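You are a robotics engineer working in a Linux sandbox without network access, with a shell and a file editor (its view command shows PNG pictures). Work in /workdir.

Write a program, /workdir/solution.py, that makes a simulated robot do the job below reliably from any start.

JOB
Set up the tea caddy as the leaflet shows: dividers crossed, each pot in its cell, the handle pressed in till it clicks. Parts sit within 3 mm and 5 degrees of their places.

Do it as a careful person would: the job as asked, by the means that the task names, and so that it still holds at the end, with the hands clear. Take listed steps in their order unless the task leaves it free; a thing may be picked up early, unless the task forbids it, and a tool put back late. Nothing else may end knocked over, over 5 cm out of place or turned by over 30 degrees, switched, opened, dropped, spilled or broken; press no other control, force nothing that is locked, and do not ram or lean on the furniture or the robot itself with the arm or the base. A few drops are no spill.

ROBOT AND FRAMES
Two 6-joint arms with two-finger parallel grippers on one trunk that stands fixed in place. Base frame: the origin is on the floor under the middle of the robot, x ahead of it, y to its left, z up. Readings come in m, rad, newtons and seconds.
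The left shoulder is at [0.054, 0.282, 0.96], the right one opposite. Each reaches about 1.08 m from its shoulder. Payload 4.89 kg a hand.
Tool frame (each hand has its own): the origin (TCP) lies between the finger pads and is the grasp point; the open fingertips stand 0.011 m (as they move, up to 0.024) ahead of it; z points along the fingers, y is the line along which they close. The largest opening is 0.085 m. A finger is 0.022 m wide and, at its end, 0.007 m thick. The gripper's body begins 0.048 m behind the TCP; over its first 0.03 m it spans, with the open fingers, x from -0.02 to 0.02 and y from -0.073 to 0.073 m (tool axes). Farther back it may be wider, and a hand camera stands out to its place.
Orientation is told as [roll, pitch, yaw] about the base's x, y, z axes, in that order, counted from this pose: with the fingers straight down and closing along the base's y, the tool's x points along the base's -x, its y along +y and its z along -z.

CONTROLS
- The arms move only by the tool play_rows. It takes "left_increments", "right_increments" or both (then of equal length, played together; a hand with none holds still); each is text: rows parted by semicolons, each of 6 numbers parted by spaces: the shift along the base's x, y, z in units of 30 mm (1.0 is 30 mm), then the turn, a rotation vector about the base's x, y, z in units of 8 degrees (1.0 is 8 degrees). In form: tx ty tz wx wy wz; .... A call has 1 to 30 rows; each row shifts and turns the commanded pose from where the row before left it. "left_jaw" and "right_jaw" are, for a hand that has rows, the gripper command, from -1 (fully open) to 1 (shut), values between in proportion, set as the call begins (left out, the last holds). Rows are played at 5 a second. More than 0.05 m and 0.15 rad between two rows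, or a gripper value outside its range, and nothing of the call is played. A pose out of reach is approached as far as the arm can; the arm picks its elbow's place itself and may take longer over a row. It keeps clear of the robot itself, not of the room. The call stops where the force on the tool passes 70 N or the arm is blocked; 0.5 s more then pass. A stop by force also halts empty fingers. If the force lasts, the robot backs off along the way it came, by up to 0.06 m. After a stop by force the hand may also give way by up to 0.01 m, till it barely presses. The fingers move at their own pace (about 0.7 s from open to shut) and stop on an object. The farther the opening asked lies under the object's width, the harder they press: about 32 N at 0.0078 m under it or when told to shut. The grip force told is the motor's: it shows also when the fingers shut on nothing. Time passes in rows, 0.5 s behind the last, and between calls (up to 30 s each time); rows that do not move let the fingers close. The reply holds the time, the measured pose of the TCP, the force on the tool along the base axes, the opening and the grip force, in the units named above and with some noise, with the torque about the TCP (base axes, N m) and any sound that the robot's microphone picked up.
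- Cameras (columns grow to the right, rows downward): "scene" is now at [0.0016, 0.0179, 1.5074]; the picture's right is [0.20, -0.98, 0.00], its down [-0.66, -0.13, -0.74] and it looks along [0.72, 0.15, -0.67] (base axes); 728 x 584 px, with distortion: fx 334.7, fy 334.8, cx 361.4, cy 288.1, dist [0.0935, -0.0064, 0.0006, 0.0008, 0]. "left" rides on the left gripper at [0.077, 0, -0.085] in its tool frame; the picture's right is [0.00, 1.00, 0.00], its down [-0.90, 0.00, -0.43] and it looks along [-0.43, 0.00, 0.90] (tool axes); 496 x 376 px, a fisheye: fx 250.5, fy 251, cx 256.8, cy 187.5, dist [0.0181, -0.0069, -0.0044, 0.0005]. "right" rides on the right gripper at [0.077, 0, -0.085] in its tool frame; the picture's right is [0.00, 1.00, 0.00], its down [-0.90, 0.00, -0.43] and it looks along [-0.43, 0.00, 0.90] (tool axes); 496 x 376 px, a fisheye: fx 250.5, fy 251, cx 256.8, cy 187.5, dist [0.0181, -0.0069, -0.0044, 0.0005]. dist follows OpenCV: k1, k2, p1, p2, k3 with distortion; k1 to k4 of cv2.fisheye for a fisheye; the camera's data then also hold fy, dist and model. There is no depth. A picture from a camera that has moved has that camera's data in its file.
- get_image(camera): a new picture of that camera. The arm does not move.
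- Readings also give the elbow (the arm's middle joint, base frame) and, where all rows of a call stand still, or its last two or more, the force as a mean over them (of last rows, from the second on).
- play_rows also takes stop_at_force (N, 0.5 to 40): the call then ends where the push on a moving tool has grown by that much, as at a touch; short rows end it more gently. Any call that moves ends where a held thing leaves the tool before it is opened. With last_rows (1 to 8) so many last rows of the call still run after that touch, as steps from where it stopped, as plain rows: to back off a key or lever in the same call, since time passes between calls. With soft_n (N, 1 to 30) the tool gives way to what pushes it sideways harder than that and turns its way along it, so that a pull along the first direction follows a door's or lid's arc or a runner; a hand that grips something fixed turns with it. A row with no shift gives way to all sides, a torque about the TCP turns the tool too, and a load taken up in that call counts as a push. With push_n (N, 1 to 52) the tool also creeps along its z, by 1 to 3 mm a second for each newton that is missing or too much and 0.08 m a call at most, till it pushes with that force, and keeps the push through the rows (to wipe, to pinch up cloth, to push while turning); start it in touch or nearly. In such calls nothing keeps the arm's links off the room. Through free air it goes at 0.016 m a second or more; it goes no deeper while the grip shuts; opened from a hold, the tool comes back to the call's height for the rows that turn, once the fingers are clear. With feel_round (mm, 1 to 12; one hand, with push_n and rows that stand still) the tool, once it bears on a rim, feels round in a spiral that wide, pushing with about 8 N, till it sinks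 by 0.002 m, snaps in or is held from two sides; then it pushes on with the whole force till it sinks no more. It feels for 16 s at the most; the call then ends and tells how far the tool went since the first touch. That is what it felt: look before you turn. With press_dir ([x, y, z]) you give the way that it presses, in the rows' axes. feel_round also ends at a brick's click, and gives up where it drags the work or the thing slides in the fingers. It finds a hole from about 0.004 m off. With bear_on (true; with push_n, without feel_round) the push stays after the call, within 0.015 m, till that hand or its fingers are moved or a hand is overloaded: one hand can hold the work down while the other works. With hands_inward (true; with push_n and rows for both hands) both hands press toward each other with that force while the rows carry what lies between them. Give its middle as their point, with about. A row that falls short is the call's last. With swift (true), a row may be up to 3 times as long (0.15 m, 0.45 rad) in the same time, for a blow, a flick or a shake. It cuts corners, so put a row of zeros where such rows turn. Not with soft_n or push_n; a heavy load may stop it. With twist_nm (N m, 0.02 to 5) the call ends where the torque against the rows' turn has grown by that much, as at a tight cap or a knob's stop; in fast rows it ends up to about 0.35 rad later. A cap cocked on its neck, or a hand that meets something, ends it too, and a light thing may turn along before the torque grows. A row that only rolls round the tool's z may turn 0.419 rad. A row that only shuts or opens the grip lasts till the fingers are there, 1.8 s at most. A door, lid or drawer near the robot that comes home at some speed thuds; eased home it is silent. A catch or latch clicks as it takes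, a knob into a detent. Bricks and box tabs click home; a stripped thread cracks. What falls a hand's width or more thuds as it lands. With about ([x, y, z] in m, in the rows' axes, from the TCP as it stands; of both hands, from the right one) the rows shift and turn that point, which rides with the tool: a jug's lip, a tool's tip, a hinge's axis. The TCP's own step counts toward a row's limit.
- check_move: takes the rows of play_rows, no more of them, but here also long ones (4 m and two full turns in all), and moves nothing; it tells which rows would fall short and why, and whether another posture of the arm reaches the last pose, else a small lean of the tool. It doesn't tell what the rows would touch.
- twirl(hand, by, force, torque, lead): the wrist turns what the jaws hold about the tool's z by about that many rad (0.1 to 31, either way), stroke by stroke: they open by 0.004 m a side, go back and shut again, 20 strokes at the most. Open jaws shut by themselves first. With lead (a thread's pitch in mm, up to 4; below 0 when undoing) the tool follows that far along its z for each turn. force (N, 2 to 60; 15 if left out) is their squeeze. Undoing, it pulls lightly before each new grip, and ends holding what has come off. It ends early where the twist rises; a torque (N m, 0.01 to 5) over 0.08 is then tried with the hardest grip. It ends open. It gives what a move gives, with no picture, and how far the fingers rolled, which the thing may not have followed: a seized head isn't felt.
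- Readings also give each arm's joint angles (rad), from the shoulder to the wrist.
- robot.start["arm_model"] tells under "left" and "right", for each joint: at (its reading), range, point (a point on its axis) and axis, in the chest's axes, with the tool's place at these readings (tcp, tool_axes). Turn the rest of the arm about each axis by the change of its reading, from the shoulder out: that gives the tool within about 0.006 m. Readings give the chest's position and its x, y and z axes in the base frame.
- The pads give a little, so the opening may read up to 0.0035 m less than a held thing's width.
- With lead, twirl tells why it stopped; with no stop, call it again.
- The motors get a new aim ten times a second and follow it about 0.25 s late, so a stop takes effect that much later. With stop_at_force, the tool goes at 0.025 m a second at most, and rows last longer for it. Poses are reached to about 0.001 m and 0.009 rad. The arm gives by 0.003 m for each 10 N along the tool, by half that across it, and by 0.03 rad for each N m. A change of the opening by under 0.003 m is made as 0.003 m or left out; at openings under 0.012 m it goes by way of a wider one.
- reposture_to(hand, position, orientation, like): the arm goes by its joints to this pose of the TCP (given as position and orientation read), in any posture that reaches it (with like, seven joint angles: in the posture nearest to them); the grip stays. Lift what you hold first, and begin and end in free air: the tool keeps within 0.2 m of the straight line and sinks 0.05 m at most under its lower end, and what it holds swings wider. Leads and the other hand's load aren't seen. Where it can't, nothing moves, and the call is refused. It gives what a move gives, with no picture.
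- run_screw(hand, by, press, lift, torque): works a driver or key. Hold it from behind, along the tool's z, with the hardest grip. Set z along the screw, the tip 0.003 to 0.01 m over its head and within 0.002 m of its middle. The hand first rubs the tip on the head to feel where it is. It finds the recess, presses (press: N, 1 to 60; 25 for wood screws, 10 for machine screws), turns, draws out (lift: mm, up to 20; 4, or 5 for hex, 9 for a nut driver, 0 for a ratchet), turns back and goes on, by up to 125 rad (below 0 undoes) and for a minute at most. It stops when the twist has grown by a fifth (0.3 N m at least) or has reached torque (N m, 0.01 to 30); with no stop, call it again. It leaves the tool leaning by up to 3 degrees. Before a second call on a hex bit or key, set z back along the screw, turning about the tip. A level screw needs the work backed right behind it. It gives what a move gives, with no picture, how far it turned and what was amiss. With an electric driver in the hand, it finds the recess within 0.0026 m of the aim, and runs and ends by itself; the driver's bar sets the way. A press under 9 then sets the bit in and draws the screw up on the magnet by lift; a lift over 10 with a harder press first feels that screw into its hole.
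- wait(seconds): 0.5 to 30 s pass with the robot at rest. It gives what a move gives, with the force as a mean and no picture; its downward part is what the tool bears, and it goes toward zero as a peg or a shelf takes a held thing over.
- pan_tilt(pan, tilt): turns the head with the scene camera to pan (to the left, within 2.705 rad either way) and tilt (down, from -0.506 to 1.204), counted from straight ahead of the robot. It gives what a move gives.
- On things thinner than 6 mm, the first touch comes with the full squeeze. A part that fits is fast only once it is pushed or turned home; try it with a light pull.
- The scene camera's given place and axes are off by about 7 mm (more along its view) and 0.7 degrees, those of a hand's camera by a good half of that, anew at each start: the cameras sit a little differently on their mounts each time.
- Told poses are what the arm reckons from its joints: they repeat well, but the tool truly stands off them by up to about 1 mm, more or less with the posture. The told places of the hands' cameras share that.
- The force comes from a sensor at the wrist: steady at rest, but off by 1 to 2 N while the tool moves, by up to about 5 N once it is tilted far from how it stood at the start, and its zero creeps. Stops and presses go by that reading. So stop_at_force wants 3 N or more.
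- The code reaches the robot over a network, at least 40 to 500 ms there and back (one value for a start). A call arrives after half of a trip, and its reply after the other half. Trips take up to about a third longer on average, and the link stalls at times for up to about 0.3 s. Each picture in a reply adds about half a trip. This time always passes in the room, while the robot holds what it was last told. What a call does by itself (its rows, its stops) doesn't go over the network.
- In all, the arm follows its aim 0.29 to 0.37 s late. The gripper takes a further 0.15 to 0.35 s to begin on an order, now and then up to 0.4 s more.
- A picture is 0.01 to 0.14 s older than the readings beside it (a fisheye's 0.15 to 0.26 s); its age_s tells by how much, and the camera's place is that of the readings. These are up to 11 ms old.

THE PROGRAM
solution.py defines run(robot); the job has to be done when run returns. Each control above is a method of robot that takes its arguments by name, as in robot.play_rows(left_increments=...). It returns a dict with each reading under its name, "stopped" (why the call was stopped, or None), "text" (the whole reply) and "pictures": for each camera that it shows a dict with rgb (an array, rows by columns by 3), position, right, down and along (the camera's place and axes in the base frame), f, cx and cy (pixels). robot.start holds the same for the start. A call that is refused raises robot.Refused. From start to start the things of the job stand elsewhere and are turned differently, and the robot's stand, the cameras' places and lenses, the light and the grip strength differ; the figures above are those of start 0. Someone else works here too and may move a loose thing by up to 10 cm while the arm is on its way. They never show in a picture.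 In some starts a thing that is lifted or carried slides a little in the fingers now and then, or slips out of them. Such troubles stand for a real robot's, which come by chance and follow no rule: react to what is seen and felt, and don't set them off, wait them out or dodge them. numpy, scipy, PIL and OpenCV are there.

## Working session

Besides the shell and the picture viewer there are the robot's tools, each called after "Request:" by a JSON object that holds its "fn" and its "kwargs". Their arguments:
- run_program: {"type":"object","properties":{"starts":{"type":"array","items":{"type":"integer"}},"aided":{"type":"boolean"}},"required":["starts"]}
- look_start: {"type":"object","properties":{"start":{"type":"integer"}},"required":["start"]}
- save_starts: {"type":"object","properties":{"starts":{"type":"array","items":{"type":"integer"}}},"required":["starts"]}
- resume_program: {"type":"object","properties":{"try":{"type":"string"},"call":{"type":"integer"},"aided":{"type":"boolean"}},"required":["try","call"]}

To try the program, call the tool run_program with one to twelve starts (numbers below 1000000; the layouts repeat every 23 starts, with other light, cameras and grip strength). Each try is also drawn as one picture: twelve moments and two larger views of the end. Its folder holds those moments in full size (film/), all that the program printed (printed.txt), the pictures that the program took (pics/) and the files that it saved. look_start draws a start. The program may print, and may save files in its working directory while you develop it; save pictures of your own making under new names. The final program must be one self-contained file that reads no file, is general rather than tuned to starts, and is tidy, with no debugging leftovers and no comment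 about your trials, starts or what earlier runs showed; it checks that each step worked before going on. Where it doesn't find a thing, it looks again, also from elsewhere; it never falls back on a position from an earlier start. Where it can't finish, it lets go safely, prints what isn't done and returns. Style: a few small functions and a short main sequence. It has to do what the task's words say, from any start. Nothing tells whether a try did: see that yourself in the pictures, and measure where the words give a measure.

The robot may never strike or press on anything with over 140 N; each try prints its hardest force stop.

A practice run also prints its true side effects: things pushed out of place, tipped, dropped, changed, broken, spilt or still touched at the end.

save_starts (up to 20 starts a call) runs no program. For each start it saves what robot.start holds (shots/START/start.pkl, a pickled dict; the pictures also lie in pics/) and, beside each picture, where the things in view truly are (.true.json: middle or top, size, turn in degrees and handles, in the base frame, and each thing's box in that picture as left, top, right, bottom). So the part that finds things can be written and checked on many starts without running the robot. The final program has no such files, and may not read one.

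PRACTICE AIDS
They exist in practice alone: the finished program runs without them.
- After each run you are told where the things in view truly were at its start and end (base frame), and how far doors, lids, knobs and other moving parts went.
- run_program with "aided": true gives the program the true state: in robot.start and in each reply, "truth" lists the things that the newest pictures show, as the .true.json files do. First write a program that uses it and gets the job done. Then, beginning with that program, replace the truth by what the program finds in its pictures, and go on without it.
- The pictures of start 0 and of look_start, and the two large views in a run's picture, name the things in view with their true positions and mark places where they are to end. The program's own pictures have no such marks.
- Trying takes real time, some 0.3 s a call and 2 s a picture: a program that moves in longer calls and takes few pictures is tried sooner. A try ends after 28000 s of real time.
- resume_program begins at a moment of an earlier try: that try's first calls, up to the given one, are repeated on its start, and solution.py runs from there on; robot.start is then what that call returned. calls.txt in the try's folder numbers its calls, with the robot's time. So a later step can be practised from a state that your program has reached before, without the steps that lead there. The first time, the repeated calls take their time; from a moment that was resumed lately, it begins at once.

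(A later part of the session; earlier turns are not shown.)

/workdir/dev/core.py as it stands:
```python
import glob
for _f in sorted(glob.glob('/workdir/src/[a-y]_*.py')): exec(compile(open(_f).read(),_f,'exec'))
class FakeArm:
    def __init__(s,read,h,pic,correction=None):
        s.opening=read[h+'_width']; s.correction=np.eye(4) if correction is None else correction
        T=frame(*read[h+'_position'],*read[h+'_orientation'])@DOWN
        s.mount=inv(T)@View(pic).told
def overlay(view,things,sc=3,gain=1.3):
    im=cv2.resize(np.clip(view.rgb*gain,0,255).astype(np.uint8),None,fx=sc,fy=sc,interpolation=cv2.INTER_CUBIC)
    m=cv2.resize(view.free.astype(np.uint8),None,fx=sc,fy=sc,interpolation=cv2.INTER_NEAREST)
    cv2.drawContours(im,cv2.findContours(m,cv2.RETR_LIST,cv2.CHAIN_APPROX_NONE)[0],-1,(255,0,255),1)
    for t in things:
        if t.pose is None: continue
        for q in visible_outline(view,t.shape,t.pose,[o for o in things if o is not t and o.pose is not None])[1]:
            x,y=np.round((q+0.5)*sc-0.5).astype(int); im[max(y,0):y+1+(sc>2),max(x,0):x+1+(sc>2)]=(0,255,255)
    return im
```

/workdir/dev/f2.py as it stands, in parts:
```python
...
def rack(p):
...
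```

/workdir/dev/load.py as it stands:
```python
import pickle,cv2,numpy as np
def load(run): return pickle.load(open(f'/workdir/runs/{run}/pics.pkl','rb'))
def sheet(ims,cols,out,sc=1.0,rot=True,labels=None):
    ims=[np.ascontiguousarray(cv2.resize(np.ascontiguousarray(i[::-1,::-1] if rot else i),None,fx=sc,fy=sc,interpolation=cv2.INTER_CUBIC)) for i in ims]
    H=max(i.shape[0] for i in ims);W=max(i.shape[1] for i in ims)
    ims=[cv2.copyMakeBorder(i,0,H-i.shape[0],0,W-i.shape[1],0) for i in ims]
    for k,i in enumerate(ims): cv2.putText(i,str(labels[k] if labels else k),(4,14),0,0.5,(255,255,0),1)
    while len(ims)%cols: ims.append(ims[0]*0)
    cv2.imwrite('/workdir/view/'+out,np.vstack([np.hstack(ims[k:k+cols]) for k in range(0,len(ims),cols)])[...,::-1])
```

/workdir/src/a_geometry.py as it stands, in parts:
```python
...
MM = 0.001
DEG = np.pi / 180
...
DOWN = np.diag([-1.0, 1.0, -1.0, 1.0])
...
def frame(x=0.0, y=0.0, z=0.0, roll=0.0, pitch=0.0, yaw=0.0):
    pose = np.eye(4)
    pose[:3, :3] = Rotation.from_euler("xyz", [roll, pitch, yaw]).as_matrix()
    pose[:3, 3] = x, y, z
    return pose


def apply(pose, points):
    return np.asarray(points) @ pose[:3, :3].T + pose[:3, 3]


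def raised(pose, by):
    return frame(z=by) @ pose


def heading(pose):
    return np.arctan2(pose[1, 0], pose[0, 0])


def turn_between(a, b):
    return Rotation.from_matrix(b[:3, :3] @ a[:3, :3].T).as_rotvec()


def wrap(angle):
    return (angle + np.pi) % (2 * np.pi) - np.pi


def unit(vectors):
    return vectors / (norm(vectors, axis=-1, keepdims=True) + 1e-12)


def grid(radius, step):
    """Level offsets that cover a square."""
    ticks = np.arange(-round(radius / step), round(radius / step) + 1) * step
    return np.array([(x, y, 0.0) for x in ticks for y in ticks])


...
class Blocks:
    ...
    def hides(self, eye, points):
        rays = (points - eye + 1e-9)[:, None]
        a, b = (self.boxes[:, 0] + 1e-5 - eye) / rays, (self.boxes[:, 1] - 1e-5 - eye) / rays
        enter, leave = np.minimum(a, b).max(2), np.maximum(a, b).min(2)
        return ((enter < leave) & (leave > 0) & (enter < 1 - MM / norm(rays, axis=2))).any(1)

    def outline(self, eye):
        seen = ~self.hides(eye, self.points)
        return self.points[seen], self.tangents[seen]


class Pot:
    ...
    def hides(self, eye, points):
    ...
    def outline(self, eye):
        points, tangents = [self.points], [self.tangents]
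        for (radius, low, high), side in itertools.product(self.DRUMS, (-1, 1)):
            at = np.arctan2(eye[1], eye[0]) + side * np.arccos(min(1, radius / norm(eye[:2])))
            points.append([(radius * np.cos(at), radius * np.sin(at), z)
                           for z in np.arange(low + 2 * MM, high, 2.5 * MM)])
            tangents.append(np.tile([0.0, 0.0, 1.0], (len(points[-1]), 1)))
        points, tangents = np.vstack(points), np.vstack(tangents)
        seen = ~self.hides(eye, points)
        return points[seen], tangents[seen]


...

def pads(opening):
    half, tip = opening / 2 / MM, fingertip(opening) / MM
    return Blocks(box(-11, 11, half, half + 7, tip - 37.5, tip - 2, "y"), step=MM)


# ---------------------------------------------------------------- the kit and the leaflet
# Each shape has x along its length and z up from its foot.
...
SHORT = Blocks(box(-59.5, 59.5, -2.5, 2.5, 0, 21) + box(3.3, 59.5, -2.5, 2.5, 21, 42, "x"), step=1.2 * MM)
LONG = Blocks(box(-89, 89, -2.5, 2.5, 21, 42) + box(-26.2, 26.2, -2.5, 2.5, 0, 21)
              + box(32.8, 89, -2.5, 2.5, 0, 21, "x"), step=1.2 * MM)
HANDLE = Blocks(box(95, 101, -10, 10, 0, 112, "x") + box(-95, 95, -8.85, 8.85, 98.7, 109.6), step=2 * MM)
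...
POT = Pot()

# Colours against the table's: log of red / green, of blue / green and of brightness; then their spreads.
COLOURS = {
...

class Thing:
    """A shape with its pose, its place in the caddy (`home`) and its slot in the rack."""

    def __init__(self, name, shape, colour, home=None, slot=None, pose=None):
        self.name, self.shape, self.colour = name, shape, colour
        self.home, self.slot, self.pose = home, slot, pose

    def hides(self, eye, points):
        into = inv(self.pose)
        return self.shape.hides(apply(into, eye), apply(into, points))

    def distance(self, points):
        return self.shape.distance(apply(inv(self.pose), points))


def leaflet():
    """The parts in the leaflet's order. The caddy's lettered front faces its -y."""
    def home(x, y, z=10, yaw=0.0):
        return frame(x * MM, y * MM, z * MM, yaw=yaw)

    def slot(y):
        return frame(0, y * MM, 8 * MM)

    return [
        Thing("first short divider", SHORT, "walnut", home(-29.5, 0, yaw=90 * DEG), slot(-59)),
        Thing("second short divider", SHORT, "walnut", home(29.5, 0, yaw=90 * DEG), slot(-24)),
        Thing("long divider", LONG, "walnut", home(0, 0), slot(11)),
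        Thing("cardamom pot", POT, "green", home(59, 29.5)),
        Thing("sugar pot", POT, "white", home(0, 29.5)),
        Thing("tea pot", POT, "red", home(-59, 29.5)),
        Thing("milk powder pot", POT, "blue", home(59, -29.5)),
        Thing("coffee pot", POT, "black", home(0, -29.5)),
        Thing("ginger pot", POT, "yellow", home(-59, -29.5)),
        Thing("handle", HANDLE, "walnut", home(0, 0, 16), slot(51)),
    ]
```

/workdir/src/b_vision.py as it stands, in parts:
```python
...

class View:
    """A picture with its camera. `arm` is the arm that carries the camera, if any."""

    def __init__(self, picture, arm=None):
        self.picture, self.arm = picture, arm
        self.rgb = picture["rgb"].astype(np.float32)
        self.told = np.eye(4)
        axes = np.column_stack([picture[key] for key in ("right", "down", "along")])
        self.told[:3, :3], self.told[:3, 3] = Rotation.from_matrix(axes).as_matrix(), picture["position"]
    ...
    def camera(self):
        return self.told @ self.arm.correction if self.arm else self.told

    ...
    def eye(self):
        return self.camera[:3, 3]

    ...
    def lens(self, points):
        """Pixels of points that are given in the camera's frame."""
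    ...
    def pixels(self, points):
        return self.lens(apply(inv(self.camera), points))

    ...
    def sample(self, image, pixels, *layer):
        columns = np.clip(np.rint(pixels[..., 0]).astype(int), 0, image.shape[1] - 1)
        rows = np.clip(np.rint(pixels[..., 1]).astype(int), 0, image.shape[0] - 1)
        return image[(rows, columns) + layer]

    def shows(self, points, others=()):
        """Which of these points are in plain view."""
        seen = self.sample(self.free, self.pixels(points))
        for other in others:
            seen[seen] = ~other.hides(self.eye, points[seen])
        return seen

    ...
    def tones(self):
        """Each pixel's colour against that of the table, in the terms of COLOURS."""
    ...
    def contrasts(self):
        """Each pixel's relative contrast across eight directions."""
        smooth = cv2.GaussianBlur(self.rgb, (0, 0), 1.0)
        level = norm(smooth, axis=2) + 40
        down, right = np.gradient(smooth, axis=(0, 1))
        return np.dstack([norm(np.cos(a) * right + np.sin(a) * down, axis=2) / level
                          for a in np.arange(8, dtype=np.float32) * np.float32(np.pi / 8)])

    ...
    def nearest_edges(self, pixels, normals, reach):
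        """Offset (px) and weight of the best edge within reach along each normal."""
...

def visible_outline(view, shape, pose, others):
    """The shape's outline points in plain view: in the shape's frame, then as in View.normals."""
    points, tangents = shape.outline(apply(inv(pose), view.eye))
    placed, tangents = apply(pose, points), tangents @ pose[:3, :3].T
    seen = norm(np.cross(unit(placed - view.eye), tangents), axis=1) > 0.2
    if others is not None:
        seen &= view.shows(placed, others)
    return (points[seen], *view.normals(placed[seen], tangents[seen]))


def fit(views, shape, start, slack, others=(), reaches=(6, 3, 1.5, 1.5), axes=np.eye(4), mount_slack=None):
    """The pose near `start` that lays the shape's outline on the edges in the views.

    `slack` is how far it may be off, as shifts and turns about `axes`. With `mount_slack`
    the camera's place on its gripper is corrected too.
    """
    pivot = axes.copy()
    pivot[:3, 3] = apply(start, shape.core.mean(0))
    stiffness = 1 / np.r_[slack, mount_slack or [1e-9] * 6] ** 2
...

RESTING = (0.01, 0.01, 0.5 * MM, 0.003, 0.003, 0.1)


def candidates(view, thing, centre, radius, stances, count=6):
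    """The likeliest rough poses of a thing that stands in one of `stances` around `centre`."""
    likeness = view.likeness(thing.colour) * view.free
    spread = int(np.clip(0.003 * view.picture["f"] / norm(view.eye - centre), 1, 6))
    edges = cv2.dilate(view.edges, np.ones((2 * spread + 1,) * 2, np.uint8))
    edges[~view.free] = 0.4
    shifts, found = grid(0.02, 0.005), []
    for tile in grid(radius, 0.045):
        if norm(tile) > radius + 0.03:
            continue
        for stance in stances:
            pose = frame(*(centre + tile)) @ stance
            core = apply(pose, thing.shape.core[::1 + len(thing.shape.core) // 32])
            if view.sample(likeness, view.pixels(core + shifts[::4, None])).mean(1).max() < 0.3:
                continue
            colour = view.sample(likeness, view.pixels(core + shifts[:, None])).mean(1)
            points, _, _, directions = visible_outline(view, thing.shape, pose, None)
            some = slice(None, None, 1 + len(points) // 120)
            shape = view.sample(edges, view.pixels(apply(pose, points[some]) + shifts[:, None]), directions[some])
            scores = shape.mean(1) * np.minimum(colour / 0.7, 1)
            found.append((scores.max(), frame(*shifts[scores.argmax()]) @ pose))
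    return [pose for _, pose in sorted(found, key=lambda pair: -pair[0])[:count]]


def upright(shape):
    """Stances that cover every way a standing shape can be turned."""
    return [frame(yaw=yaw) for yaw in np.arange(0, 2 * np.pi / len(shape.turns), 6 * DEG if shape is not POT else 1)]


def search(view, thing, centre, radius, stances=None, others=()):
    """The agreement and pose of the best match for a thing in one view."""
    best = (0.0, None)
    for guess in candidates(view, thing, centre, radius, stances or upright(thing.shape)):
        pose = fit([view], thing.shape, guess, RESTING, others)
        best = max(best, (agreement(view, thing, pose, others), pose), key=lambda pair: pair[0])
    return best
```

View /workdir/view/a.png

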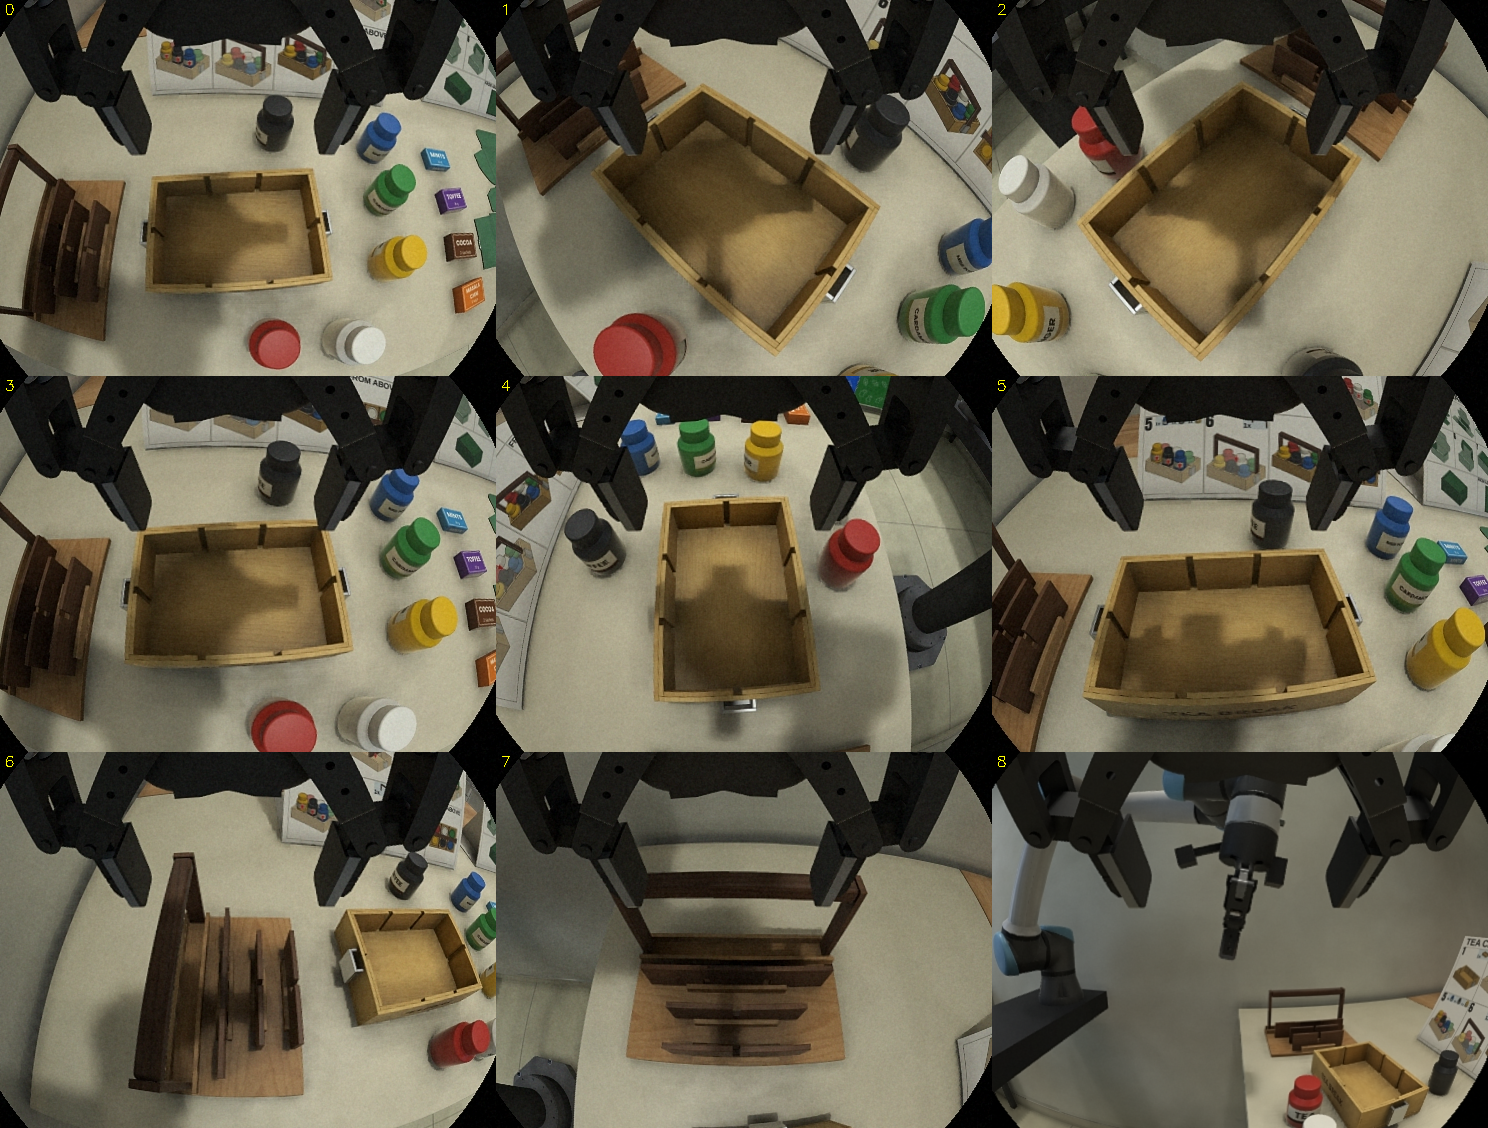

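View /workdir/start0/pics/000_scene.png

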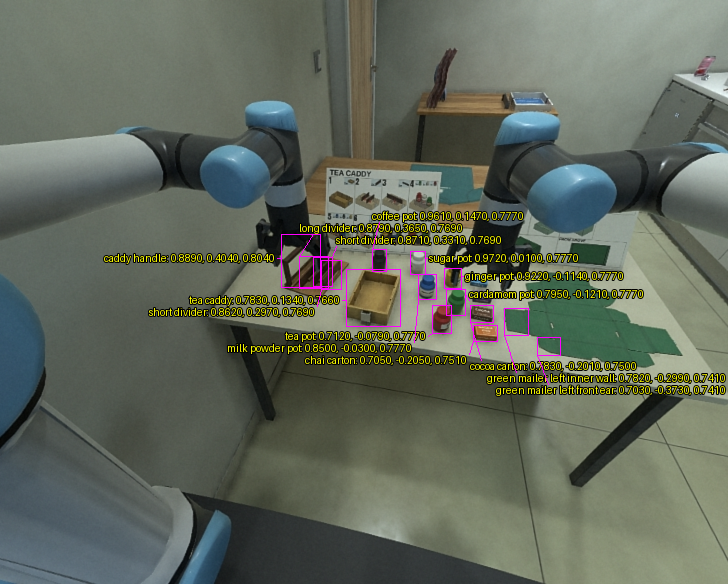

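```bash
cd /workdir; python - <<'E'
s=open('src/b_vision.py').read()
a=s.index('def candidates('); b=s.index('def upright(')
new='''def colour_scores(view, thing, centre, radius, stances):
    """How well the colour suits each stance at each point of a grid around `centre`."""
    likeness = view.likeness(thing.colour) * view.free
    margin, size = 26, 2 * round(radius / GRID) + 1
    ground = centre + grid(radius + margin * GRID, GRID)

    @functools.cache
    def layer(height):
        return view.sample(likeness, view.pixels(ground + [0, 0, height * GRID])).reshape(size + 2 * margin, -1)

    core = thing.shape.core[::1 + len(thing.shape.core) // 32]
    return np.array([np.mean([layer(k)[i:i + size, j:j + size] for i, j, k in cells], axis=0)
                     for cells in (np.rint(apply(s, core) / GRID).astype(int) + [margin, margin, 0] for s in stances)])


def candidates(view, thing, centre, radius, stances, count=5):
    """The likeliest rough poses of a thing that stands in one of `stances` around `centre`."""
    tiles = 2 * round(radius / (9 * GRID)) + 1
    colours = colour_scores(view, thing, centre, (9 * tiles - 1) / 2 * GRID, stances)
    colours = colours.reshape(-1, tiles, 9, tiles, 9).swapaxes(2, 3).reshape(-1, 81)
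    spread = int(np.clip(0.003 * view.picture["f"] / norm(view.eye - centre), 1, 6))
    edges = cv2.dilate(view.edges, np.ones((2 * spread + 1,) * 2, np.uint8))
    edges[~view.free] = 0.4
    places = list(itertools.product(stances, centre + 9 * grid(tiles // 2 * GRID, GRID)))
    shifts, found, best = grid(4 * GRID, GRID), [], colours.max(1)
    for index in np.argsort(-best)[:min(300, (best > max(0.3, min(0.6, 0.75 * best.max()))).sum())]:
        pose = frame(*places[index][1]) @ places[index][0]
        points, _, _, directions = visible_outline(view, thing.shape, pose, None, most=200)
        shape = view.sample(edges, view.pixels(apply(pose, points) + shifts[:, None]), directions)
        scores = shape.mean(1) * np.minimum(colours[index] / 0.7, 1)
        found.append((scores.max(), frame(*shifts[scores.argmax()]) @ pose))
    return [pose for _, pose in sorted(found, key=lambda pair: -pair[0])[:count]]


'''
s=s[:a]+new+s[b:]
s=s.replace('RESTING = (','GRID = 5 * MM\nRESTING = (')
s=s.replace('def visible_outline(view, shape, pose, others):','def visible_outline(view, shape, pose, others, most=2000):')
s=s.replace('points, tangents = shape.outline(apply(inv(pose), view.eye))\n    placed','points, tangents = shape.outline(apply(inv(pose), view.eye), 1 + len(shape.points) // most)\n    placed')
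open('src/b_vision.py','w').write(s)
s=open('src/a_geometry.py').read()
s=s.replace('''    def outline(self, eye):
        seen = ~self.hides(eye, self.points)
        return self.points[seen], self.tangents[seen]''','''    def outline(self, eye, stride=1):
        seen = ~self.hides(eye, self.points[::stride])
        return self.points[::stride][seen], self.tangents[::stride][seen]''')
s=s.replace('''    def outline(self, eye):
        points, tangents = [self.points]''','''    def outline(self, eye, stride=1):
        points, tangents = [self.points]''')
s=s.replace("points, tangents = np.vstack(points), np.vstack(tangents)\n        seen","points, tangents = np.vstack(points)[::stride], np.vstack(tangents)[::stride]\n        seen")
open('src/a_geometry.py','w').write(s)
E
cd dev; cat > t2.py <<'E'
from core import *
from load import *
import json,time,sys
ims=[]
for s in map(int,sys.argv[1:]):
    d=pickle.load(open(f'../shots/{s}/start.pkl','rb'))
    for c in('left','right'):
        arm=FakeArm(d,c,d['pictures'][c]); v=View(d['pictures'][c],arm)
        sh=pads(arm.opening)
        fit([v],sh,v.tool,[1e-6]*6,None,reaches=(20,14,8,4,2,1.5),mount_slack=[4*MM]*3+[0.007]*3)
        C=arm.correction
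        p,px,n,_=visible_outline(v,sh,v.tool,None); o,w=v.nearest_edges(px,n,1.5)
        print(s,c,np.round(C[:3,3]*1e3,2),np.round(Rotation.from_matrix(C[:3,:3]).as_rotvec()*1e3,1),'%.2f %.2f'%((w>0).mean(),np.sqrt((w*o*o).sum()/w.sum())))
        im=cv2.resize(np.clip(v.rgb*2,0,255).astype(np.uint8),None,fx=3,fy=3,interpolation=cv2.INTER_CUBIC)
        for q in px:
            x,y=np.round((q+0.5)*3-0.5).astype(int); im[y:y+2,x:x+2]=(0,255,255)
        ims.append(im[600:1050,300:1250])
sheet(ims[:8],2,'a.png',0.8)
E
time python t2.py 3 0 1 2 4 5 6 7 8 9 10 11 12 13 14 15 16 17 18 19 20 21 22; time python t1.py 0 13
```

```text
3 left [-2.97  3.42 -1.61] [-8.8  2.1  8.9] 0.98 0.76
3 right [-2.88  1.29 -0.37] [-1.  36.4 54.5] 0.59 0.98
0 left [ 0.91  2.83 -1.7 ] [ -0.9  11.9 -11.1] 0.98 0.73
0 right [-3.81 -4.76 -1.7 ] [-5.7  2.  -1. ] 0.94 0.74
1 left [-0.12 -1.98 -1.88] [-0.3  2.5 -4.5] 0.96 0.74
1 right [-2.21  1.01 -1.93] [-0.4  2.  17.5] 0.81 0.78
2 left [1.94 3.07 0.18] [-3.2  1.1 -6. ] 0.95 0.71
2 right [ 1.71 -2.84  1.78] [-8.6 17.5 14. ] 0.87 0.84
4 left [-0.36 -1.62 -0.91] [-6.3 -5.7  7.7] 0.74 0.66
4 right [-0.41 -2.31  4.92] [-8.8 -6.2 -8.7] 0.95 0.68
5 left [ 1.84  0.85 -2.76] [-1.7  1.7 -2.2] 0.95 0.69
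5 right [-1.07  0.03  4.08] [-0.6  0.9 -0.2] 0.99 0.61
6 left [-0.63  0.78 -1.44] [ 0.3  0.9 -7.3] 0.95 0.73
6 right [-1.98 -0.64  2.11] [-1.3  4.4  1.8] 0.95 0.68
7 left [ 1.08  2.63 -7.09] [0.1 4.1 1.1] 0.85 0.68
7 right [ 0.94 -0.45 -1.27] [-6.   5.5  3.4] 0.95 0.72
8 left [-2.02  1.08 -8.38] [ -3.4   9.8 -11.9] 0.90 0.90
8 right [ 1.58  1.43 -7.02] [ 1.5  3.1 -2.8] 0.88 0.71
9 left [-0.42  0.87 -5.61] [  9.2   2.5 -25.1] 0.95 0.87
9 right [ 0.9  -1.63  1.27] [0.4 0.5 3.1] 0.95 0.79
10 left [-3.09  1.72 -1.64] [-6.8  6.5  5.1] 0.94 0.73
10 right [-0.64 -2.02  3.3 ] [-11.1   4.8   5.3] 0.94 0.71
11 left [-4.33  0.32  0.37] [-7.9  0.2 -0.9] 0.97 0.71
11 right [-1.02 -1.93  0.83] [-6.4  0.6  0.1] 0.94 0.74
12 left [ 1.6  -2.85 -0.93] [-2.4  3.7  3.3] 0.99 0.66
12 right [ 0.18  1.7  -2.17] [ 1.6  2.9 -2.5] 0.99 0.76
13 left [-2.07  2.49  0.82] [-7.3 -8.9  0.3] 0.97 0.64
13 right [ 1.45 -1.09  0.64] [-1.5  3.   0.3] 0.98 0.73
14 left [ 2.    0.89 -2.55] [ -1.2   2.  -18.9] 0.90 0.76
14 right [  0.87   2.03 -10.93] [-6.   1.4 -3.1] 0.85 0.60
15 left [-1.27  3.44  2.14] [ 2.9 -0.6 -1.2] 0.95 0.69
15 right [-1.44 -0.54 -4.09] [-1.4  7.6 -6.4] 0.91 0.72
16 left [-0.5   5.84  0.58] [-5.1 -1.9 -3.3] 0.96 0.78
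16 right [-1.05 -1.18 -1.71] [-0.4  3.4  2.6] 0.96 0.71
17 left [-2.17  0.31  3.34] [-4.9 10.1 -2.6] 0.96 0.74
17 right [-2.35  1.4  -1.06] [-5.4  3.1 -2.1] 0.95 0.64
18 left [-1.76  0.5  -4.44] [-2.9  3.9 -0.4] 0.98 0.70
18 right [2.97 2.49 0.82] [-6.1 -1.1  1.4] 0.89 0.73
19 left [-1.31  3.46 -0.54] [-1.2 -1.3  1. ] 0.99 0.61
19 right [-3.4   1.33 -2.32] [-0.9 -3.4  2.3] 0.99 0.71
20 left [-0.34 -1.38  0.91] [ 6.2  6.  -6.5] 0.61 0.90
20 right [-0.99  4.25 -6.44] [-2.9 12.3  4.4] 0.88 0.68
21 left [ 1.49 -1.35  6.35] [ 0.5 -0.7  7.8] 0.69 0.63
21 right [-2.04 -1.86  2.44] [-2.  -3.7 -4.4] 0.92 0.68
22 left [ 0.44 -1.24 -1.58] [0.7 1.8 5.2] 0.97 0.64
22 right [-2.48  0.29 -1.72] [ -4.9 -12.8  -6.7] 0.81 0.76
 0 scene oak 0.71/8   wal 0.54/13  gre 0.72/7   whi 0.71/12  red 0.77/6   blu 0.80/8   bla 0.69/16  yel 0.32 XXX 3s
 0 left  oak 0.50/6   wal 0.61/7   gre 0.65/8   whi 0.36 XXX red 0.71/7   blu 0.00 XXX bla 0.61/11  yel 0.28 XXX 3s
 0 right oak 0.29 XXX wal 0.65/7   gre 0.77/5   whi 0.66/5   red 0.73/5   blu 0.80/5   bla 0.26 XXX yel 0.81/5   2s
13 scene oak 0.40 XXX wal 0.25/12  gre 0.69/7   whi 0.75/7   red 0.30 XXX blu 0.75/7   bla 0.68/7   yel 0.80/5   3s
13 left  oak 0.25 XXX wal 0.67/10  gre 0.00 XXX whi 0.33 XXX red 0.74/12  blu 0.25 XXX bla 0.72/17  yel 0.24 XXX 2s
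13 right oak 0.64/2   wal 0.22 XXX gre 0.80/2   whi 0.66/3   red 0.22 XXX blu 0.82/2   bla 0.67/3   yel 0.82/2   2s
real	0m3.747s
user	0m3.024s
sys	0m0.587s

real	0m16.103s
user	0m15.918s
sys	0m0.162s
```

View /workdir/view/a.png

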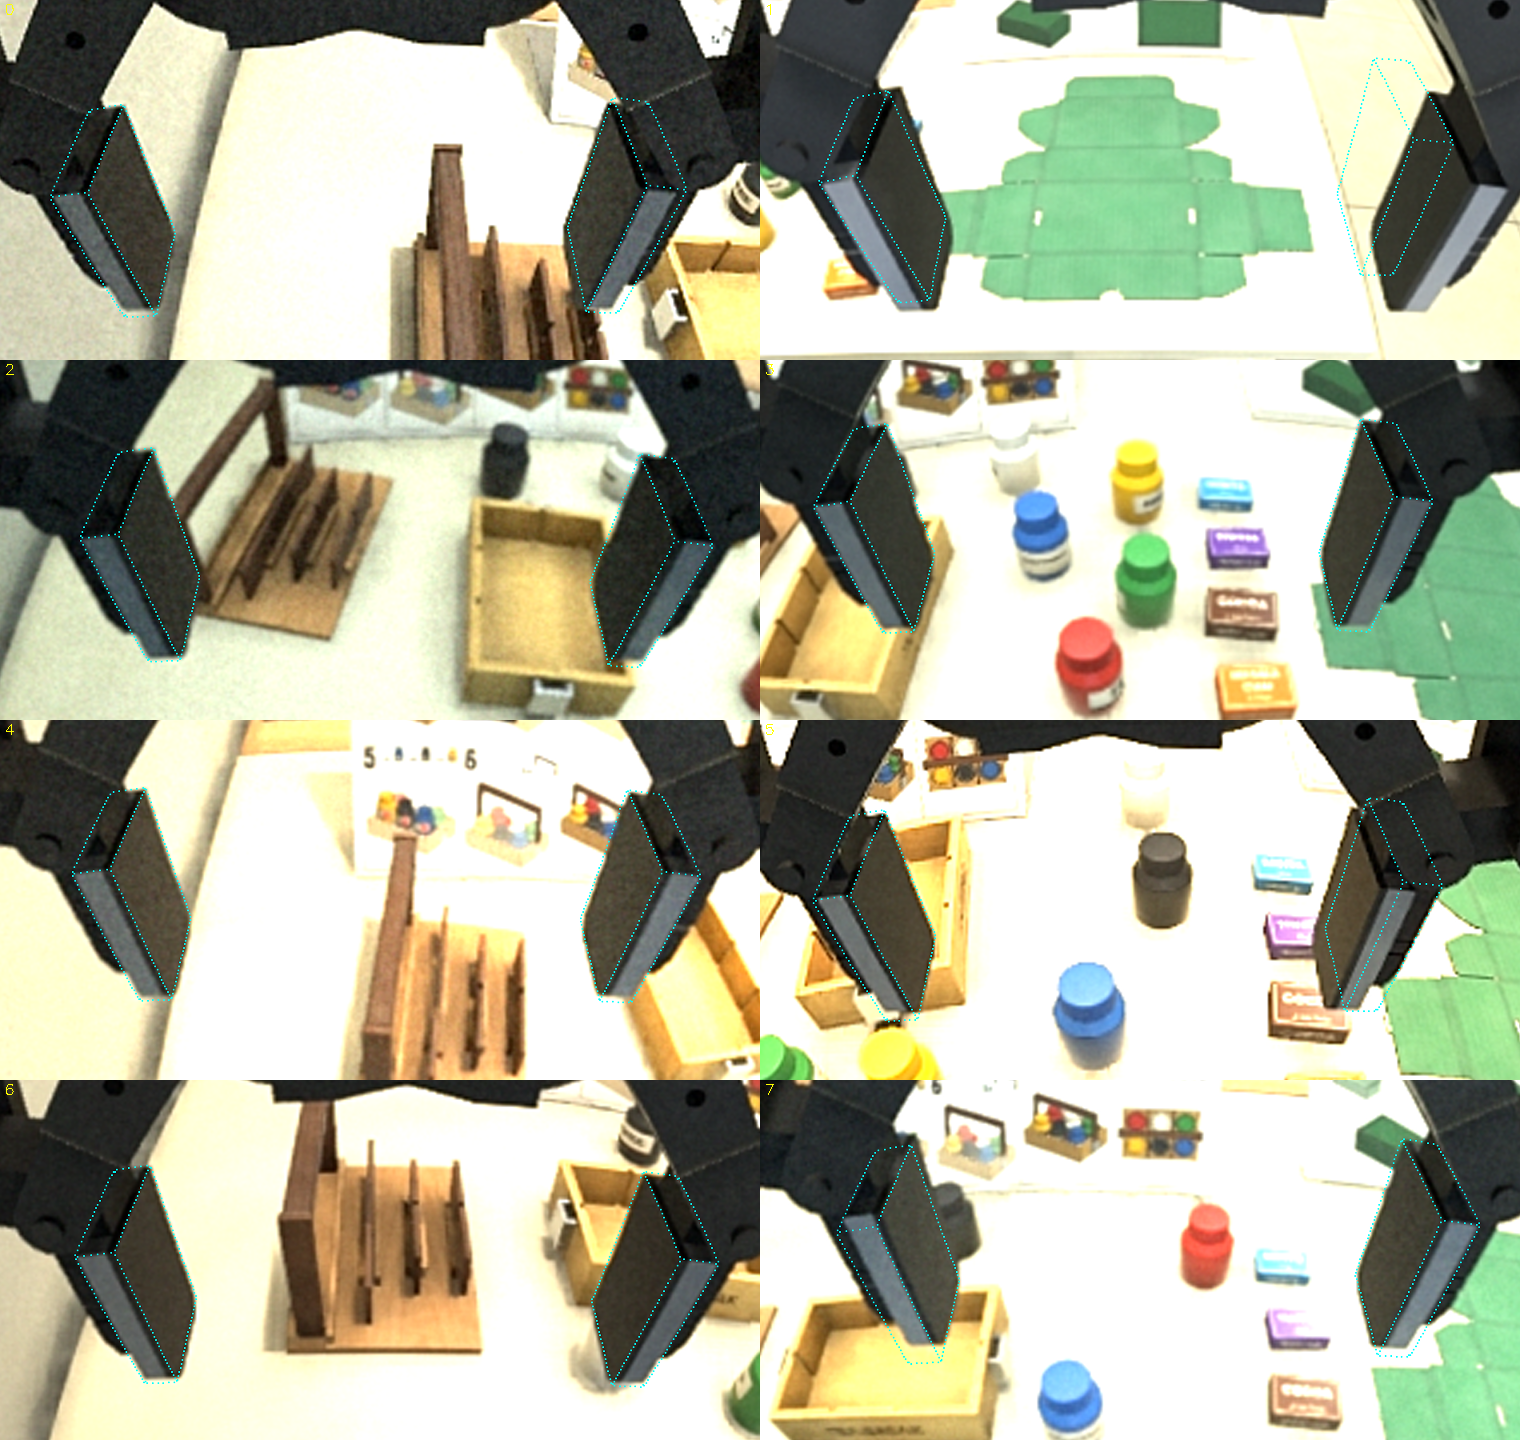

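```bash
cd /workdir; python - <<'E'
s=open('src/a_geometry.py').read()
a=s.index('def pads('); b=s.index('# ---------------------------------------------------------------- the kit')
s=s[:a]+s[b:]
a=s.index('class Thing:'); b=s.index('def leaflet(')
s=s[:a]+'''class Thing:
    """A shape with its pose. It moves with its `carrier`: the rack, the caddy, an arm or none.

    `home` is its place in the caddy and `slot` its place in the rack.
    """

    def __init__(self, name, shape, colour, home=None, slot=None):
        self.name, self.shape, self.colour, self.home, self.slot = name, shape, colour, home, slot
        self.carrier, self.local = None, None

    @property
    def pose(self):
        return self.carrier.pose @ self.local if self.carrier else self.local

    @pose.setter
    def pose(self, pose):
        self.local = inv(self.carrier.pose) @ pose if self.carrier else pose

    def ride(self, carrier):
        pose, self.carrier = self.pose, carrier
        self.pose = pose

    @property
    def points(self):
        return apply(self.pose, self.shape.points[::1 + len(self.shape.points) // 250])

    def hides(self, eye, points):
        into = inv(self.pose)
        return self.shape.hides(apply(into, eye), apply(into, points))

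    def distance(self, points):
        return self.shape.distance(apply(inv(self.pose), points))


'''+s[b:]
s=s.replace('''# Colours against''','''# Where a shape is gripped: its width, the room beside it as the fingers come and go,
# the fingertips' height and the places along it.
GRIPS = {
    SHORT: (5 * MM, 7 * MM, 5 * MM, 18 * MM, (0, 18 * MM, -18 * MM)),
    LONG: (5 * MM, 7 * MM, 5 * MM, 18 * MM, (0, 55 * MM, -55 * MM)),
    HANDLE: (18 * MM, 10 * MM, 7 * MM, 88 * MM, (0, 30 * MM, -30 * MM)),
    POT: (37.4 * MM, 11 * MM, 4 * MM, 56 * MM, (0,)),
}

# Colours against''')
open('src/a_geometry.py','w').write(s)

s=open('src/b_vision.py').read()
a=s.index('def fit('); b=s.index('GRID = ')
s=s[:a]+'''def fit(views, shape, start, slack, others=(), reaches=(6, 3, 1.5, 1.5), axes=np.eye(4), guesses=None):
    """The pose near `start` that lays the shape's outline on the edges in the views.

    `slack` is how far it may be off, as shifts and turns about `axes`. With `guesses`, the pose
    as each view alone has it, the camera's place on its gripper is corrected too.
    """
    pivot = axes.copy()
    pivot[:3, 3] = apply(start, shape.core.mean(0))
    stiffness = 1 / np.r_[slack, MOUNT_SLACK if guesses else [1e-9] * 6] ** 2
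    arm, state, pose = views[0].arm, np.zeros(12), start
    correction = arm.correction if guesses else None
    for stage, reach in enumerate(reaches):
        matches = []
        for view, guess in zip(views, guesses if guesses and not stage else itertools.repeat(pose)):
            points, pixels, normals, _ = visible_outline(view, shape, guess, others)
            if len(points):
                offsets, weights = view.nearest_edges(pixels, normals, reach if guess is pose else 1.5)
                matches.append((view, points, pixels + offsets[:, None] * normals, normals, weights))
        for _ in range(4):
            hessian, gradient = np.diag(stiffness), stiffness * state
            for view, points, targets, normals, weights in matches:
                seen = apply(inv(view.camera) @ pose, points)
                pixels = view.lens(seen)
                misses = ((pixels - targets) * normals).sum(1)
                pull = np.column_stack([((view.lens(seen + d) - pixels) * normals).sum(1) / 1e-5
                                        for d in np.eye(3) * 1e-5])
                turned = pull @ (inv(view.camera) @ pivot)[:3, :3]
                levers = apply(inv(pivot) @ pose, points) - state[:3]
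                jacobian = np.hstack([turned, np.cross(levers, turned), -pull, -np.cross(seen, pull)])
                trust = 2 * weights / (1 + (misses / (0.3 * reach)) ** 2)
                hessian = hessian + jacobian.T @ (jacobian * trust[:, None])
                gradient = gradient + jacobian.T @ (misses * trust)
            state -= np.linalg.solve(hessian, gradient)
            pose = pivot @ frame(*state[:6]) @ inv(pivot) @ start
            if guesses:
                arm.correction = correction @ frame(*state[6:])
    return pose


def share_in_view(view, shape, pose, others):
    """The share of the outline on the camera's side that nothing else hides."""
    return len(visible_outline(view, shape, pose, others)[0]) / max(1, len(visible_outline(view, shape, pose, None)[0]))


def agreement(view, thing, others=()):
    """From 0 to 1: how well the view bears out that the thing is at its pose."""
    points, pixels, normals, directions = visible_outline(view, thing.shape, thing.pose, others)
    core = apply(thing.pose, thing.shape.core)
    core = core[view.shows(core, others)]
    if len(points) < 30 or len(core) < 2 or share_in_view(view, thing.shape, thing.pose, others) < 0.2:
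        return 0.0
    offsets, weights = view.nearest_edges(pixels, normals, 2.5)
    met = (weights > 0) * np.exp(-(offsets / 1.2) ** 2) * np.minimum(2 * view.sample(view.edges, pixels, directions), 1)
    colour = view.sample(view.likeness(thing.colour), view.pixels(core)).mean()
    return met.sum() / (len(met) + 10) * min(1.0, colour / 0.6)


'''+s[b:]
s=s.replace('GRID = 5 * MM\nRESTING = (0.01, 0.01, 0.5 * MM, 0.003, 0.003, 0.1)\n\n\n','')
s=s.replace('class View:','''GRID = 5 * MM
MOUNT_SLACK = (4 * MM,) * 3 + (0.007,) * 3
RESTING = (0.01, 0.01, 0.5 * MM, 0.003, 0.003, 0.1)


class View:''')
a=s.index('def search(')
s=s[:a]+'''def search(view, thing, centre, radius, stances, others, slack=RESTING):
    """The agreement and pose of the best match for a thing in one view."""
    before, matches = thing.local, [(0.0, None)]
    for guess in [thing.pose] * (before is not None) + candidates(view, thing, centre, radius, stances):
        thing.pose = guess
        thing.pose = fit([view], thing.shape, guess, slack, others)
        matches.append((agreement(view, thing, others), thing.pose))
    thing.local = before
    return max(matches, key=lambda match: match[0])


def lettering(view, wall, others):
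    """How much the middle of a long wall varies along its length; None if it can't be seen well."""
    face = np.array([[(x, -64.6, z) for x in range(-60, 61)] for z in range(16, 38)]) * MM
    points = apply(wall, face)
    seen = view.shows(points.reshape(-1, 3), others).reshape(points.shape[:2]).all(0)
    if -unit(view.eye - points.mean((0, 1))) @ wall[:3, 1] < 0.22 or seen.sum() < 45:
        return None
    patch = np.log(cv2.remap(view.rgb[..., 0], view.pixels(points).astype(np.float32), None, cv2.INTER_CUBIC) + 10)
    detail = ndimage.gaussian_filter(patch, (2, 1)) - ndimage.gaussian_filter(patch, (2, 6))
    note('patch', patch, seen)  # dbg
    return np.percentile(np.abs(detail[:, seen]).max(0), 50)


def bare_table(view, points, seeds):
    """Which of these points on the table's plane show as plain table that joins the `seeds`."""
    smooth = ndimage.uniform_filter(view.contrasts.max(2), 2) < 0.022
    pale = (norm(view.tones[..., :2], axis=2) < 0.2) & (view.tones[..., 2] > -1.0)
    patches, count = ndimage.label(ndimage.binary_opening(smooth & pale & view.free, iterations=2))
    joined = np.bincount(view.sample(patches, view.pixels(seeds)), minlength=count + 1) >= 8
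    joined[0] = False
    return view.sample(joined[patches], view.pixels(points))
'''
open('src/b_vision.py','w').write(s)
E
cat > src/c_arm.py <<'E'


# ---------------------------------------------------------------- the arms

class Arm:
    """An arm with its gripper and camera. `aim` is the pose that it was last told to take."""

    def __init__(self, robot, hand):
        self.robot, self.hand, self.side = robot, hand, 1 if hand == "left" else -1
        self.base = np.array([0.06, 0.42 * self.side, 0.96])
        self.read(robot.start)
        self.aim = self.pose
        self.mount = inv(self.pose) @ View(robot.start["pictures"][hand]).told
        self.correction, self.calibrated = np.eye(4), False
        self.swing_limit = self.posture(self.pose)[0] if hand == "left" else np.inf
        swing = self.posture(self.pose)[0] - (hand == "right") * 25 * DEG
        self.rest = frame(*self.base[:2], self.pose[2, 3], yaw=swing) @ frame(0.35, -0.1333 * self.side) @ DOWN

    def read(self, reply):
        self.reply = reply
        self.pose = frame(*reply[self.hand + "_position"], *reply[self.hand + "_orientation"]) @ DOWN
        self.opening = reply[self.hand + "_width"]

    def posture(self, pose):
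        """The swing of the arm's plane, the arm's stretch, the tool's lean and the tool's yaw."""
        along = pose[:3, 2]
        wrist = pose[:3, 3] - 0.2422 * along - self.base
        swing = np.arctan2(wrist[1], wrist[0]) + self.side * np.arcsin(min(1, 0.1333 / norm(wrist[:2])))
        normal = np.array([-np.sin(swing), np.cos(swing), 0])
        stretch = norm(wrist - 0.0997 * unit(np.cross(along, normal)) + 0.1333 * self.side * normal)
        lean = unit(np.cross([0, 0, -1], along)) * np.arccos(np.clip(-along[2], -1, 1))
        yaw = heading(Rotation.from_rotvec(-lean).as_matrix() @ (pose @ DOWN)[:3, :3])
        return swing, stretch, lean, swing + wrap(yaw - swing)

    def strain(self, pose):
        """How awkward a pose is; infinite if it is out of reach or swings the arm toward the wall."""
        swing, stretch, lean, yaw = self.posture(pose)
        if stretch > 0.805 or norm(lean) > 52 * DEG or abs(yaw - swing) > 140 * DEG or swing > self.swing_limit:
            return np.inf
        return norm(lean) + 0.15 * (yaw - swing) ** 2 + 12 * max(0, stretch - 0.77)

    def line(self, start, end, step=0.04):
        """The poses of the rows from one pose to another. The wrist never winds past its back."""
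        first, last = (np.r_[pose[:3, 3], np.hstack(self.posture(pose)[2:])] for pose in (start, end))
        count = max(norm((last - first)[:3]) / step, (norm((last - first)[3:6]) + abs(last - first)[6]) / 0.13)
        poses = []
        for state in np.linspace(first, last, int(count) + 2)[1:]:
            pose = frame(*state[:3], yaw=state[6]) @ DOWN
            pose[:3, :3] = Rotation.from_rotvec(state[3:6]).as_matrix() @ pose[:3, :3]
            poses.append(pose)
        return poses

    def go(self, *goals, opening=None, step=0.04, still=2, **options):
        """Moves through these poses, then stands still for some rows. False if it was stopped."""
        poses = [self.aim]
        for goal in goals:
            poses += self.line(poses[-1], goal, step)
        poses += [poses[-1]] * still
        if opening is not None:
            options[self.hand + "_jaw"] = float(np.clip(1 - 2 * opening / 0.085, -1, 1))
        while len(poses) > 1:
            batch, poses = poses[:31], poses[30:]
            rows = (np.r_[(b - a)[:3, 3] / 0.03, turn_between(a, b) / (8 * DEG)] for a, b in itertools.pairwise(batch))
            text = ";".join(" ".join(f"{value:.5f}" for value in row) for row in rows)
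            self.read(self.robot.play_rows(**{self.hand + "_increments": text}, **options))
            note('go', self, batch[-1], options)  # dbg
            if self.reply["stopped"] or "out of reach" in self.reply["text"]:
                self.aim = self.pose
                return False
            self.aim = batch[-1]
        return True

    def feel(self, goal, force=5):
        """Moves slowly until it touches. True if it got there untouched."""
        return self.go(goal, step=4 * MM, still=1, stop_at_force=force)

    def look(self):
        return View(self.robot.get_image(camera=self.hand)["pictures"][self.hand], self)

    def vantage(self, point, distance, twist=0.0, aside=0.0, lean=0.0):
        """A pose in reach that points the hand at `point`, leaning no more than it must."""
        outward = np.arctan2(*(point - self.base)[1::-1])
        for lean in np.arange(lean, 50 * DEG, 5 * DEG):
            pose = frame(*point, pitch=-lean, yaw=outward) @ frame(yaw=twist) @ DOWN @ frame(aside, 0, -distance)
            if self.strain(raised(pose, 0.02)) < np.inf:
                return pose
        return None
E
grep -n -i "reach" runs/004_start3/printed.txt runs/005_start3/printed.txt | head; ls runs/005_start3; head -30 runs/005_start3/calls.txt; cat solution.py | tail -60
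```

```text
runs/004_start3/printed.txt:49:{'stopped': None, 'time_s': 9.0, 'left_position': [1.021, -0.001, 0.9258], 'left_orientation': [-0.01, -0.663, -0.377], 'left_ft_force': [-0.2, -0.5, -0.2], 'left_wrist_torque': [0.1, -0.06, 0.05], 'left_width': 0.0853, 'left_grasp_force': 0.0, 'left_joint angles': [0.267, 1.429, 0.0, 0.051, 2.142, 1.492, -0.087], 'left_elbow': [0.4641, 0.3021, 1.0202], 'left hand out of reach, approached as far as the arm can': 'row 4 (row 4: joint 3 at its end (1 is at the shoulder); short by 0.039 m and 0.07 rad)', 'right_position': [0.4162, -0.565, 1.1386], 'right_orientation': [0.0, -0.002, 0.0], 'right_ft_force': [0.0, 0.4, 0.4], 'right_wrist_torque': [-0.07, -0.01, 0.01], 'right_width': 0.0853, 'right_grasp_force': 0.0, 'right_joint angles': [-0.744, -0.316, 0.0, 1.845, 1.531, 1.569, -0.744], 'right_elbow': [-0.0319, -0.3259, 1.364], "left joints allow a turn about the tool's z of": [2.967, -3.142], 'chest position': [0.0002, 0.0002, 0.9599], 'chest axes': [[1.0, 0.0, -0.0001], [0.0, 1.0, 0.0], [0.0001, 0.0, 1.0]], 'head pan, tilt': [0.066, 0.703]}
runs/004_start3/printed.txt:60:left hand out of reach, approached as far as the arm can: row 4 (row 4: joint 3 at its end (1 is at the shoulder); short by 0.039 m and 0.07 rad)
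runs/005_start3/printed.txt:16:t40.0 left [0.851 0.096 0.88 ] err mm [-5.2  0.7 -0.2] mrad [   2.  -103.1    1.4] F [0.1, 1.0, 0.8] w 0.0853 0.0 None [('left hand out of reach, approached as far as the arm can', 'row 6 (row 6: joint 3 at its end (1 is at the shoulder); short by 0.005 m and 0.105 rad)')]
calls.txt
film
film.png
pics
pics.pkl
printed.txt
solution.py
1 3.1 s play_rows
2 4.4 s play_rows
3 5.7 s play_rows
4 7.0 s play_rows
5 7.1 s get_image
6 8.9 s play_rows
7 9.0 s get_image
8 11.5 s play_rows
9 11.6 s get_image
10 14.2 s play_rows
11 14.4 s get_image
12 17.0 s play_rows
13 17.1 s get_image
14 19.6 s play_rows
15 19.7 s get_image
16 23.4 s play_rows
17 23.6 s get_image
18 26.1 s play_rows
19 26.2 s get_image
20 28.8 s play_rows
21 28.9 s get_image
22 31.4 s play_rows
23 31.5 s get_image
24 34.9 s play_rows
25 37.8 s play_rows
26 37.9 s get_image
27 40.0 s play_rows
28 40.1 s get_image
29 42.1 s play_rows
30 42.2 s get_image
        s.r=robot; s.last=robot.start; s.cmd={h:s.pose(h) for h in('left','right')}; s.pics=[]
    def pose(s,h):
        return np.array(s.last[h+'_position']),Rot.from_euler('xyz',s.last[h+'_orientation']).as_matrix()@DOWN
    def err(s,h):
        p,R=s.pose(h); p0,R0=s.cmd[h]
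        return 'err mm %s mrad %s'%(np.round((p-p0)*1e3,1),np.round(Rot.from_matrix(R@R0.T).as_rotvec()*1e3,1))
    def go(s,h,p=None,R=None,jaw=None,step=0.04,rest=2,**kw):
        p0,R0=s.cmd[h]
        if R is None:R=R0
        if p is None:p=p0
        d=np.asarray(p)-p0; w=Rot.from_matrix(R@R0.T).as_rotvec()
        n=int(max(1,np.ceil(np.linalg.norm(d)/step),np.ceil(np.linalg.norm(w)/0.13)))
        rows=[' '.join('%.5f'%v for v in np.r_[d/n/0.03,np.degrees(w)/n/8])]*n+['0 0 0 0 0 0']*rest
        while rows:
            a={h+'_increments':';'.join(rows[:30])}
            if jaw is not None:a[h+'_jaw']=jaw
            s.last=s.r.play_rows(**a,**kw); rows=rows[30:]
        s.cmd[h]=(np.asarray(p,float),R)
        L=s.last
        print('t%.1f'%L['time_s'],h,np.round(p,4),s.err(h),'F',L[h+'_ft_force'],'w',L[h+'_width'],L[h+'_grasp_force'],L['stopped'],[ (k,v) for k,v in L.items() if not k.startswith(('left_','right_','chest','head','left joints','right joints')) and k not in('text','time_s','stopped','truth','pictures')])
        return s.last
    def cam_at(s,h,c,R,**kw):
        return s.go(h,np.asarray(c)-R@[0.077,0,-0.085],R,**kw)
    def snap(s,h,tag=''):
        r=s.r.get_image(camera=h); s.pics.append(dict(tag=tag,hand=h,pic=r['pictures'][h],read={k:v for k,v in s.last.items() if k not in('text','pictures')},truth=r.get('truth')))

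import pickle
def run(robot):
    b=C(robot); L='left'
    c=np.array([0.821,0.096,0.0])
    b.go(L,c+[0,0,0.95],ori(0,0))
    for i in range(3): b.go(L)
    b.snap(L,'caddy')
    for z,yaws in((0.86,(0,45,90,135)),(0.90,(90,0,-45,-90,-135))):
        for y in yaws:
            b.go(L,c+[0,0,z],ori(y,0)); b.snap(L,'caddy')
    b.go(L,c+[0,0,0.90],ori(-60,0))
    b.go(L,c+[0,0,0.88],ori(0,20)); b.snap(L,'caddy')
    b.go(L,c+[0.03,0,0.88],ori(0,-20)); b.snap(L,'caddy')
    b.go(L,c+[0.0,0.1,0.84],ori(0,0)); b.snap(L,'caddy')
    b.go(L,c+[0.0,0.0,0.87],ori(0,0))
    b.go(L,c+[0.0,-0.06,0.84],ori(-90,0)); b.snap(L,'caddy')
    b.go(L,c+[0.0,0.0,0.9],ori(0,0))
    print('small steps')
    for d in([0.0005,0,0],[0.0005,0,0],[0,0.0005,0],[0,0.0005,0],[0,0,0.0005],[-0.0005,0,0],[0,-0.001,0]):
        b.go(L,b.cmd[L][0]+d,rest=0)
    for y in(0.2,0.4,0.6,0.3,0):
        b.go(L,R=ori(y,0),rest=0)
    for j in(-0.5,0,0.5,0.8,1,-1):
        b.go(L,jaw=j,rest=5); b.snap(L,'jaw')
    r=np.array([0.791,0.324,0])
    b.go(L,r+[0,0,0.93],ori(0,0)); b.snap(L,'rack')
    for p,y,t in(([0,-0.059,0.90],0,0),([0,0.051,0.91],0,0),([0,0.03,0.91],45,0),([0,0.0,0.91],90,0),([0,-0.03,0.90],90,30),([0,0,0.93],0,0),([0,0.03,0.92],-45,0),([0,0.03,0.92],-90,0),([0,0.05,0.91],-90,30),([-0.12,0.03,0.93],0,30),([-0.14,0.05,0.87],0,30),([-0.14,0.05,1.0],0,0)):
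        b.go(L,r+p,ori(y,t)); b.snap(L,'rack')
    # the left gripper seen from the right hand
    b.go(L,[0.6,0.12,1.0],ori(0,0),jaw=0.75,rest=5)
    b.go('right',[0.6,-0.25,1.0],ori(0,0))
    b.go('right',[0.6,-0.12,1.05],ori(90,60)); b.snap('right','grip')
    b.go(L,[0.6,0.12,1.0],ori(-90,0)); b.snap('right','grip')
    pickle.dump(b.pics,open('pics.pkl','wb'))
```

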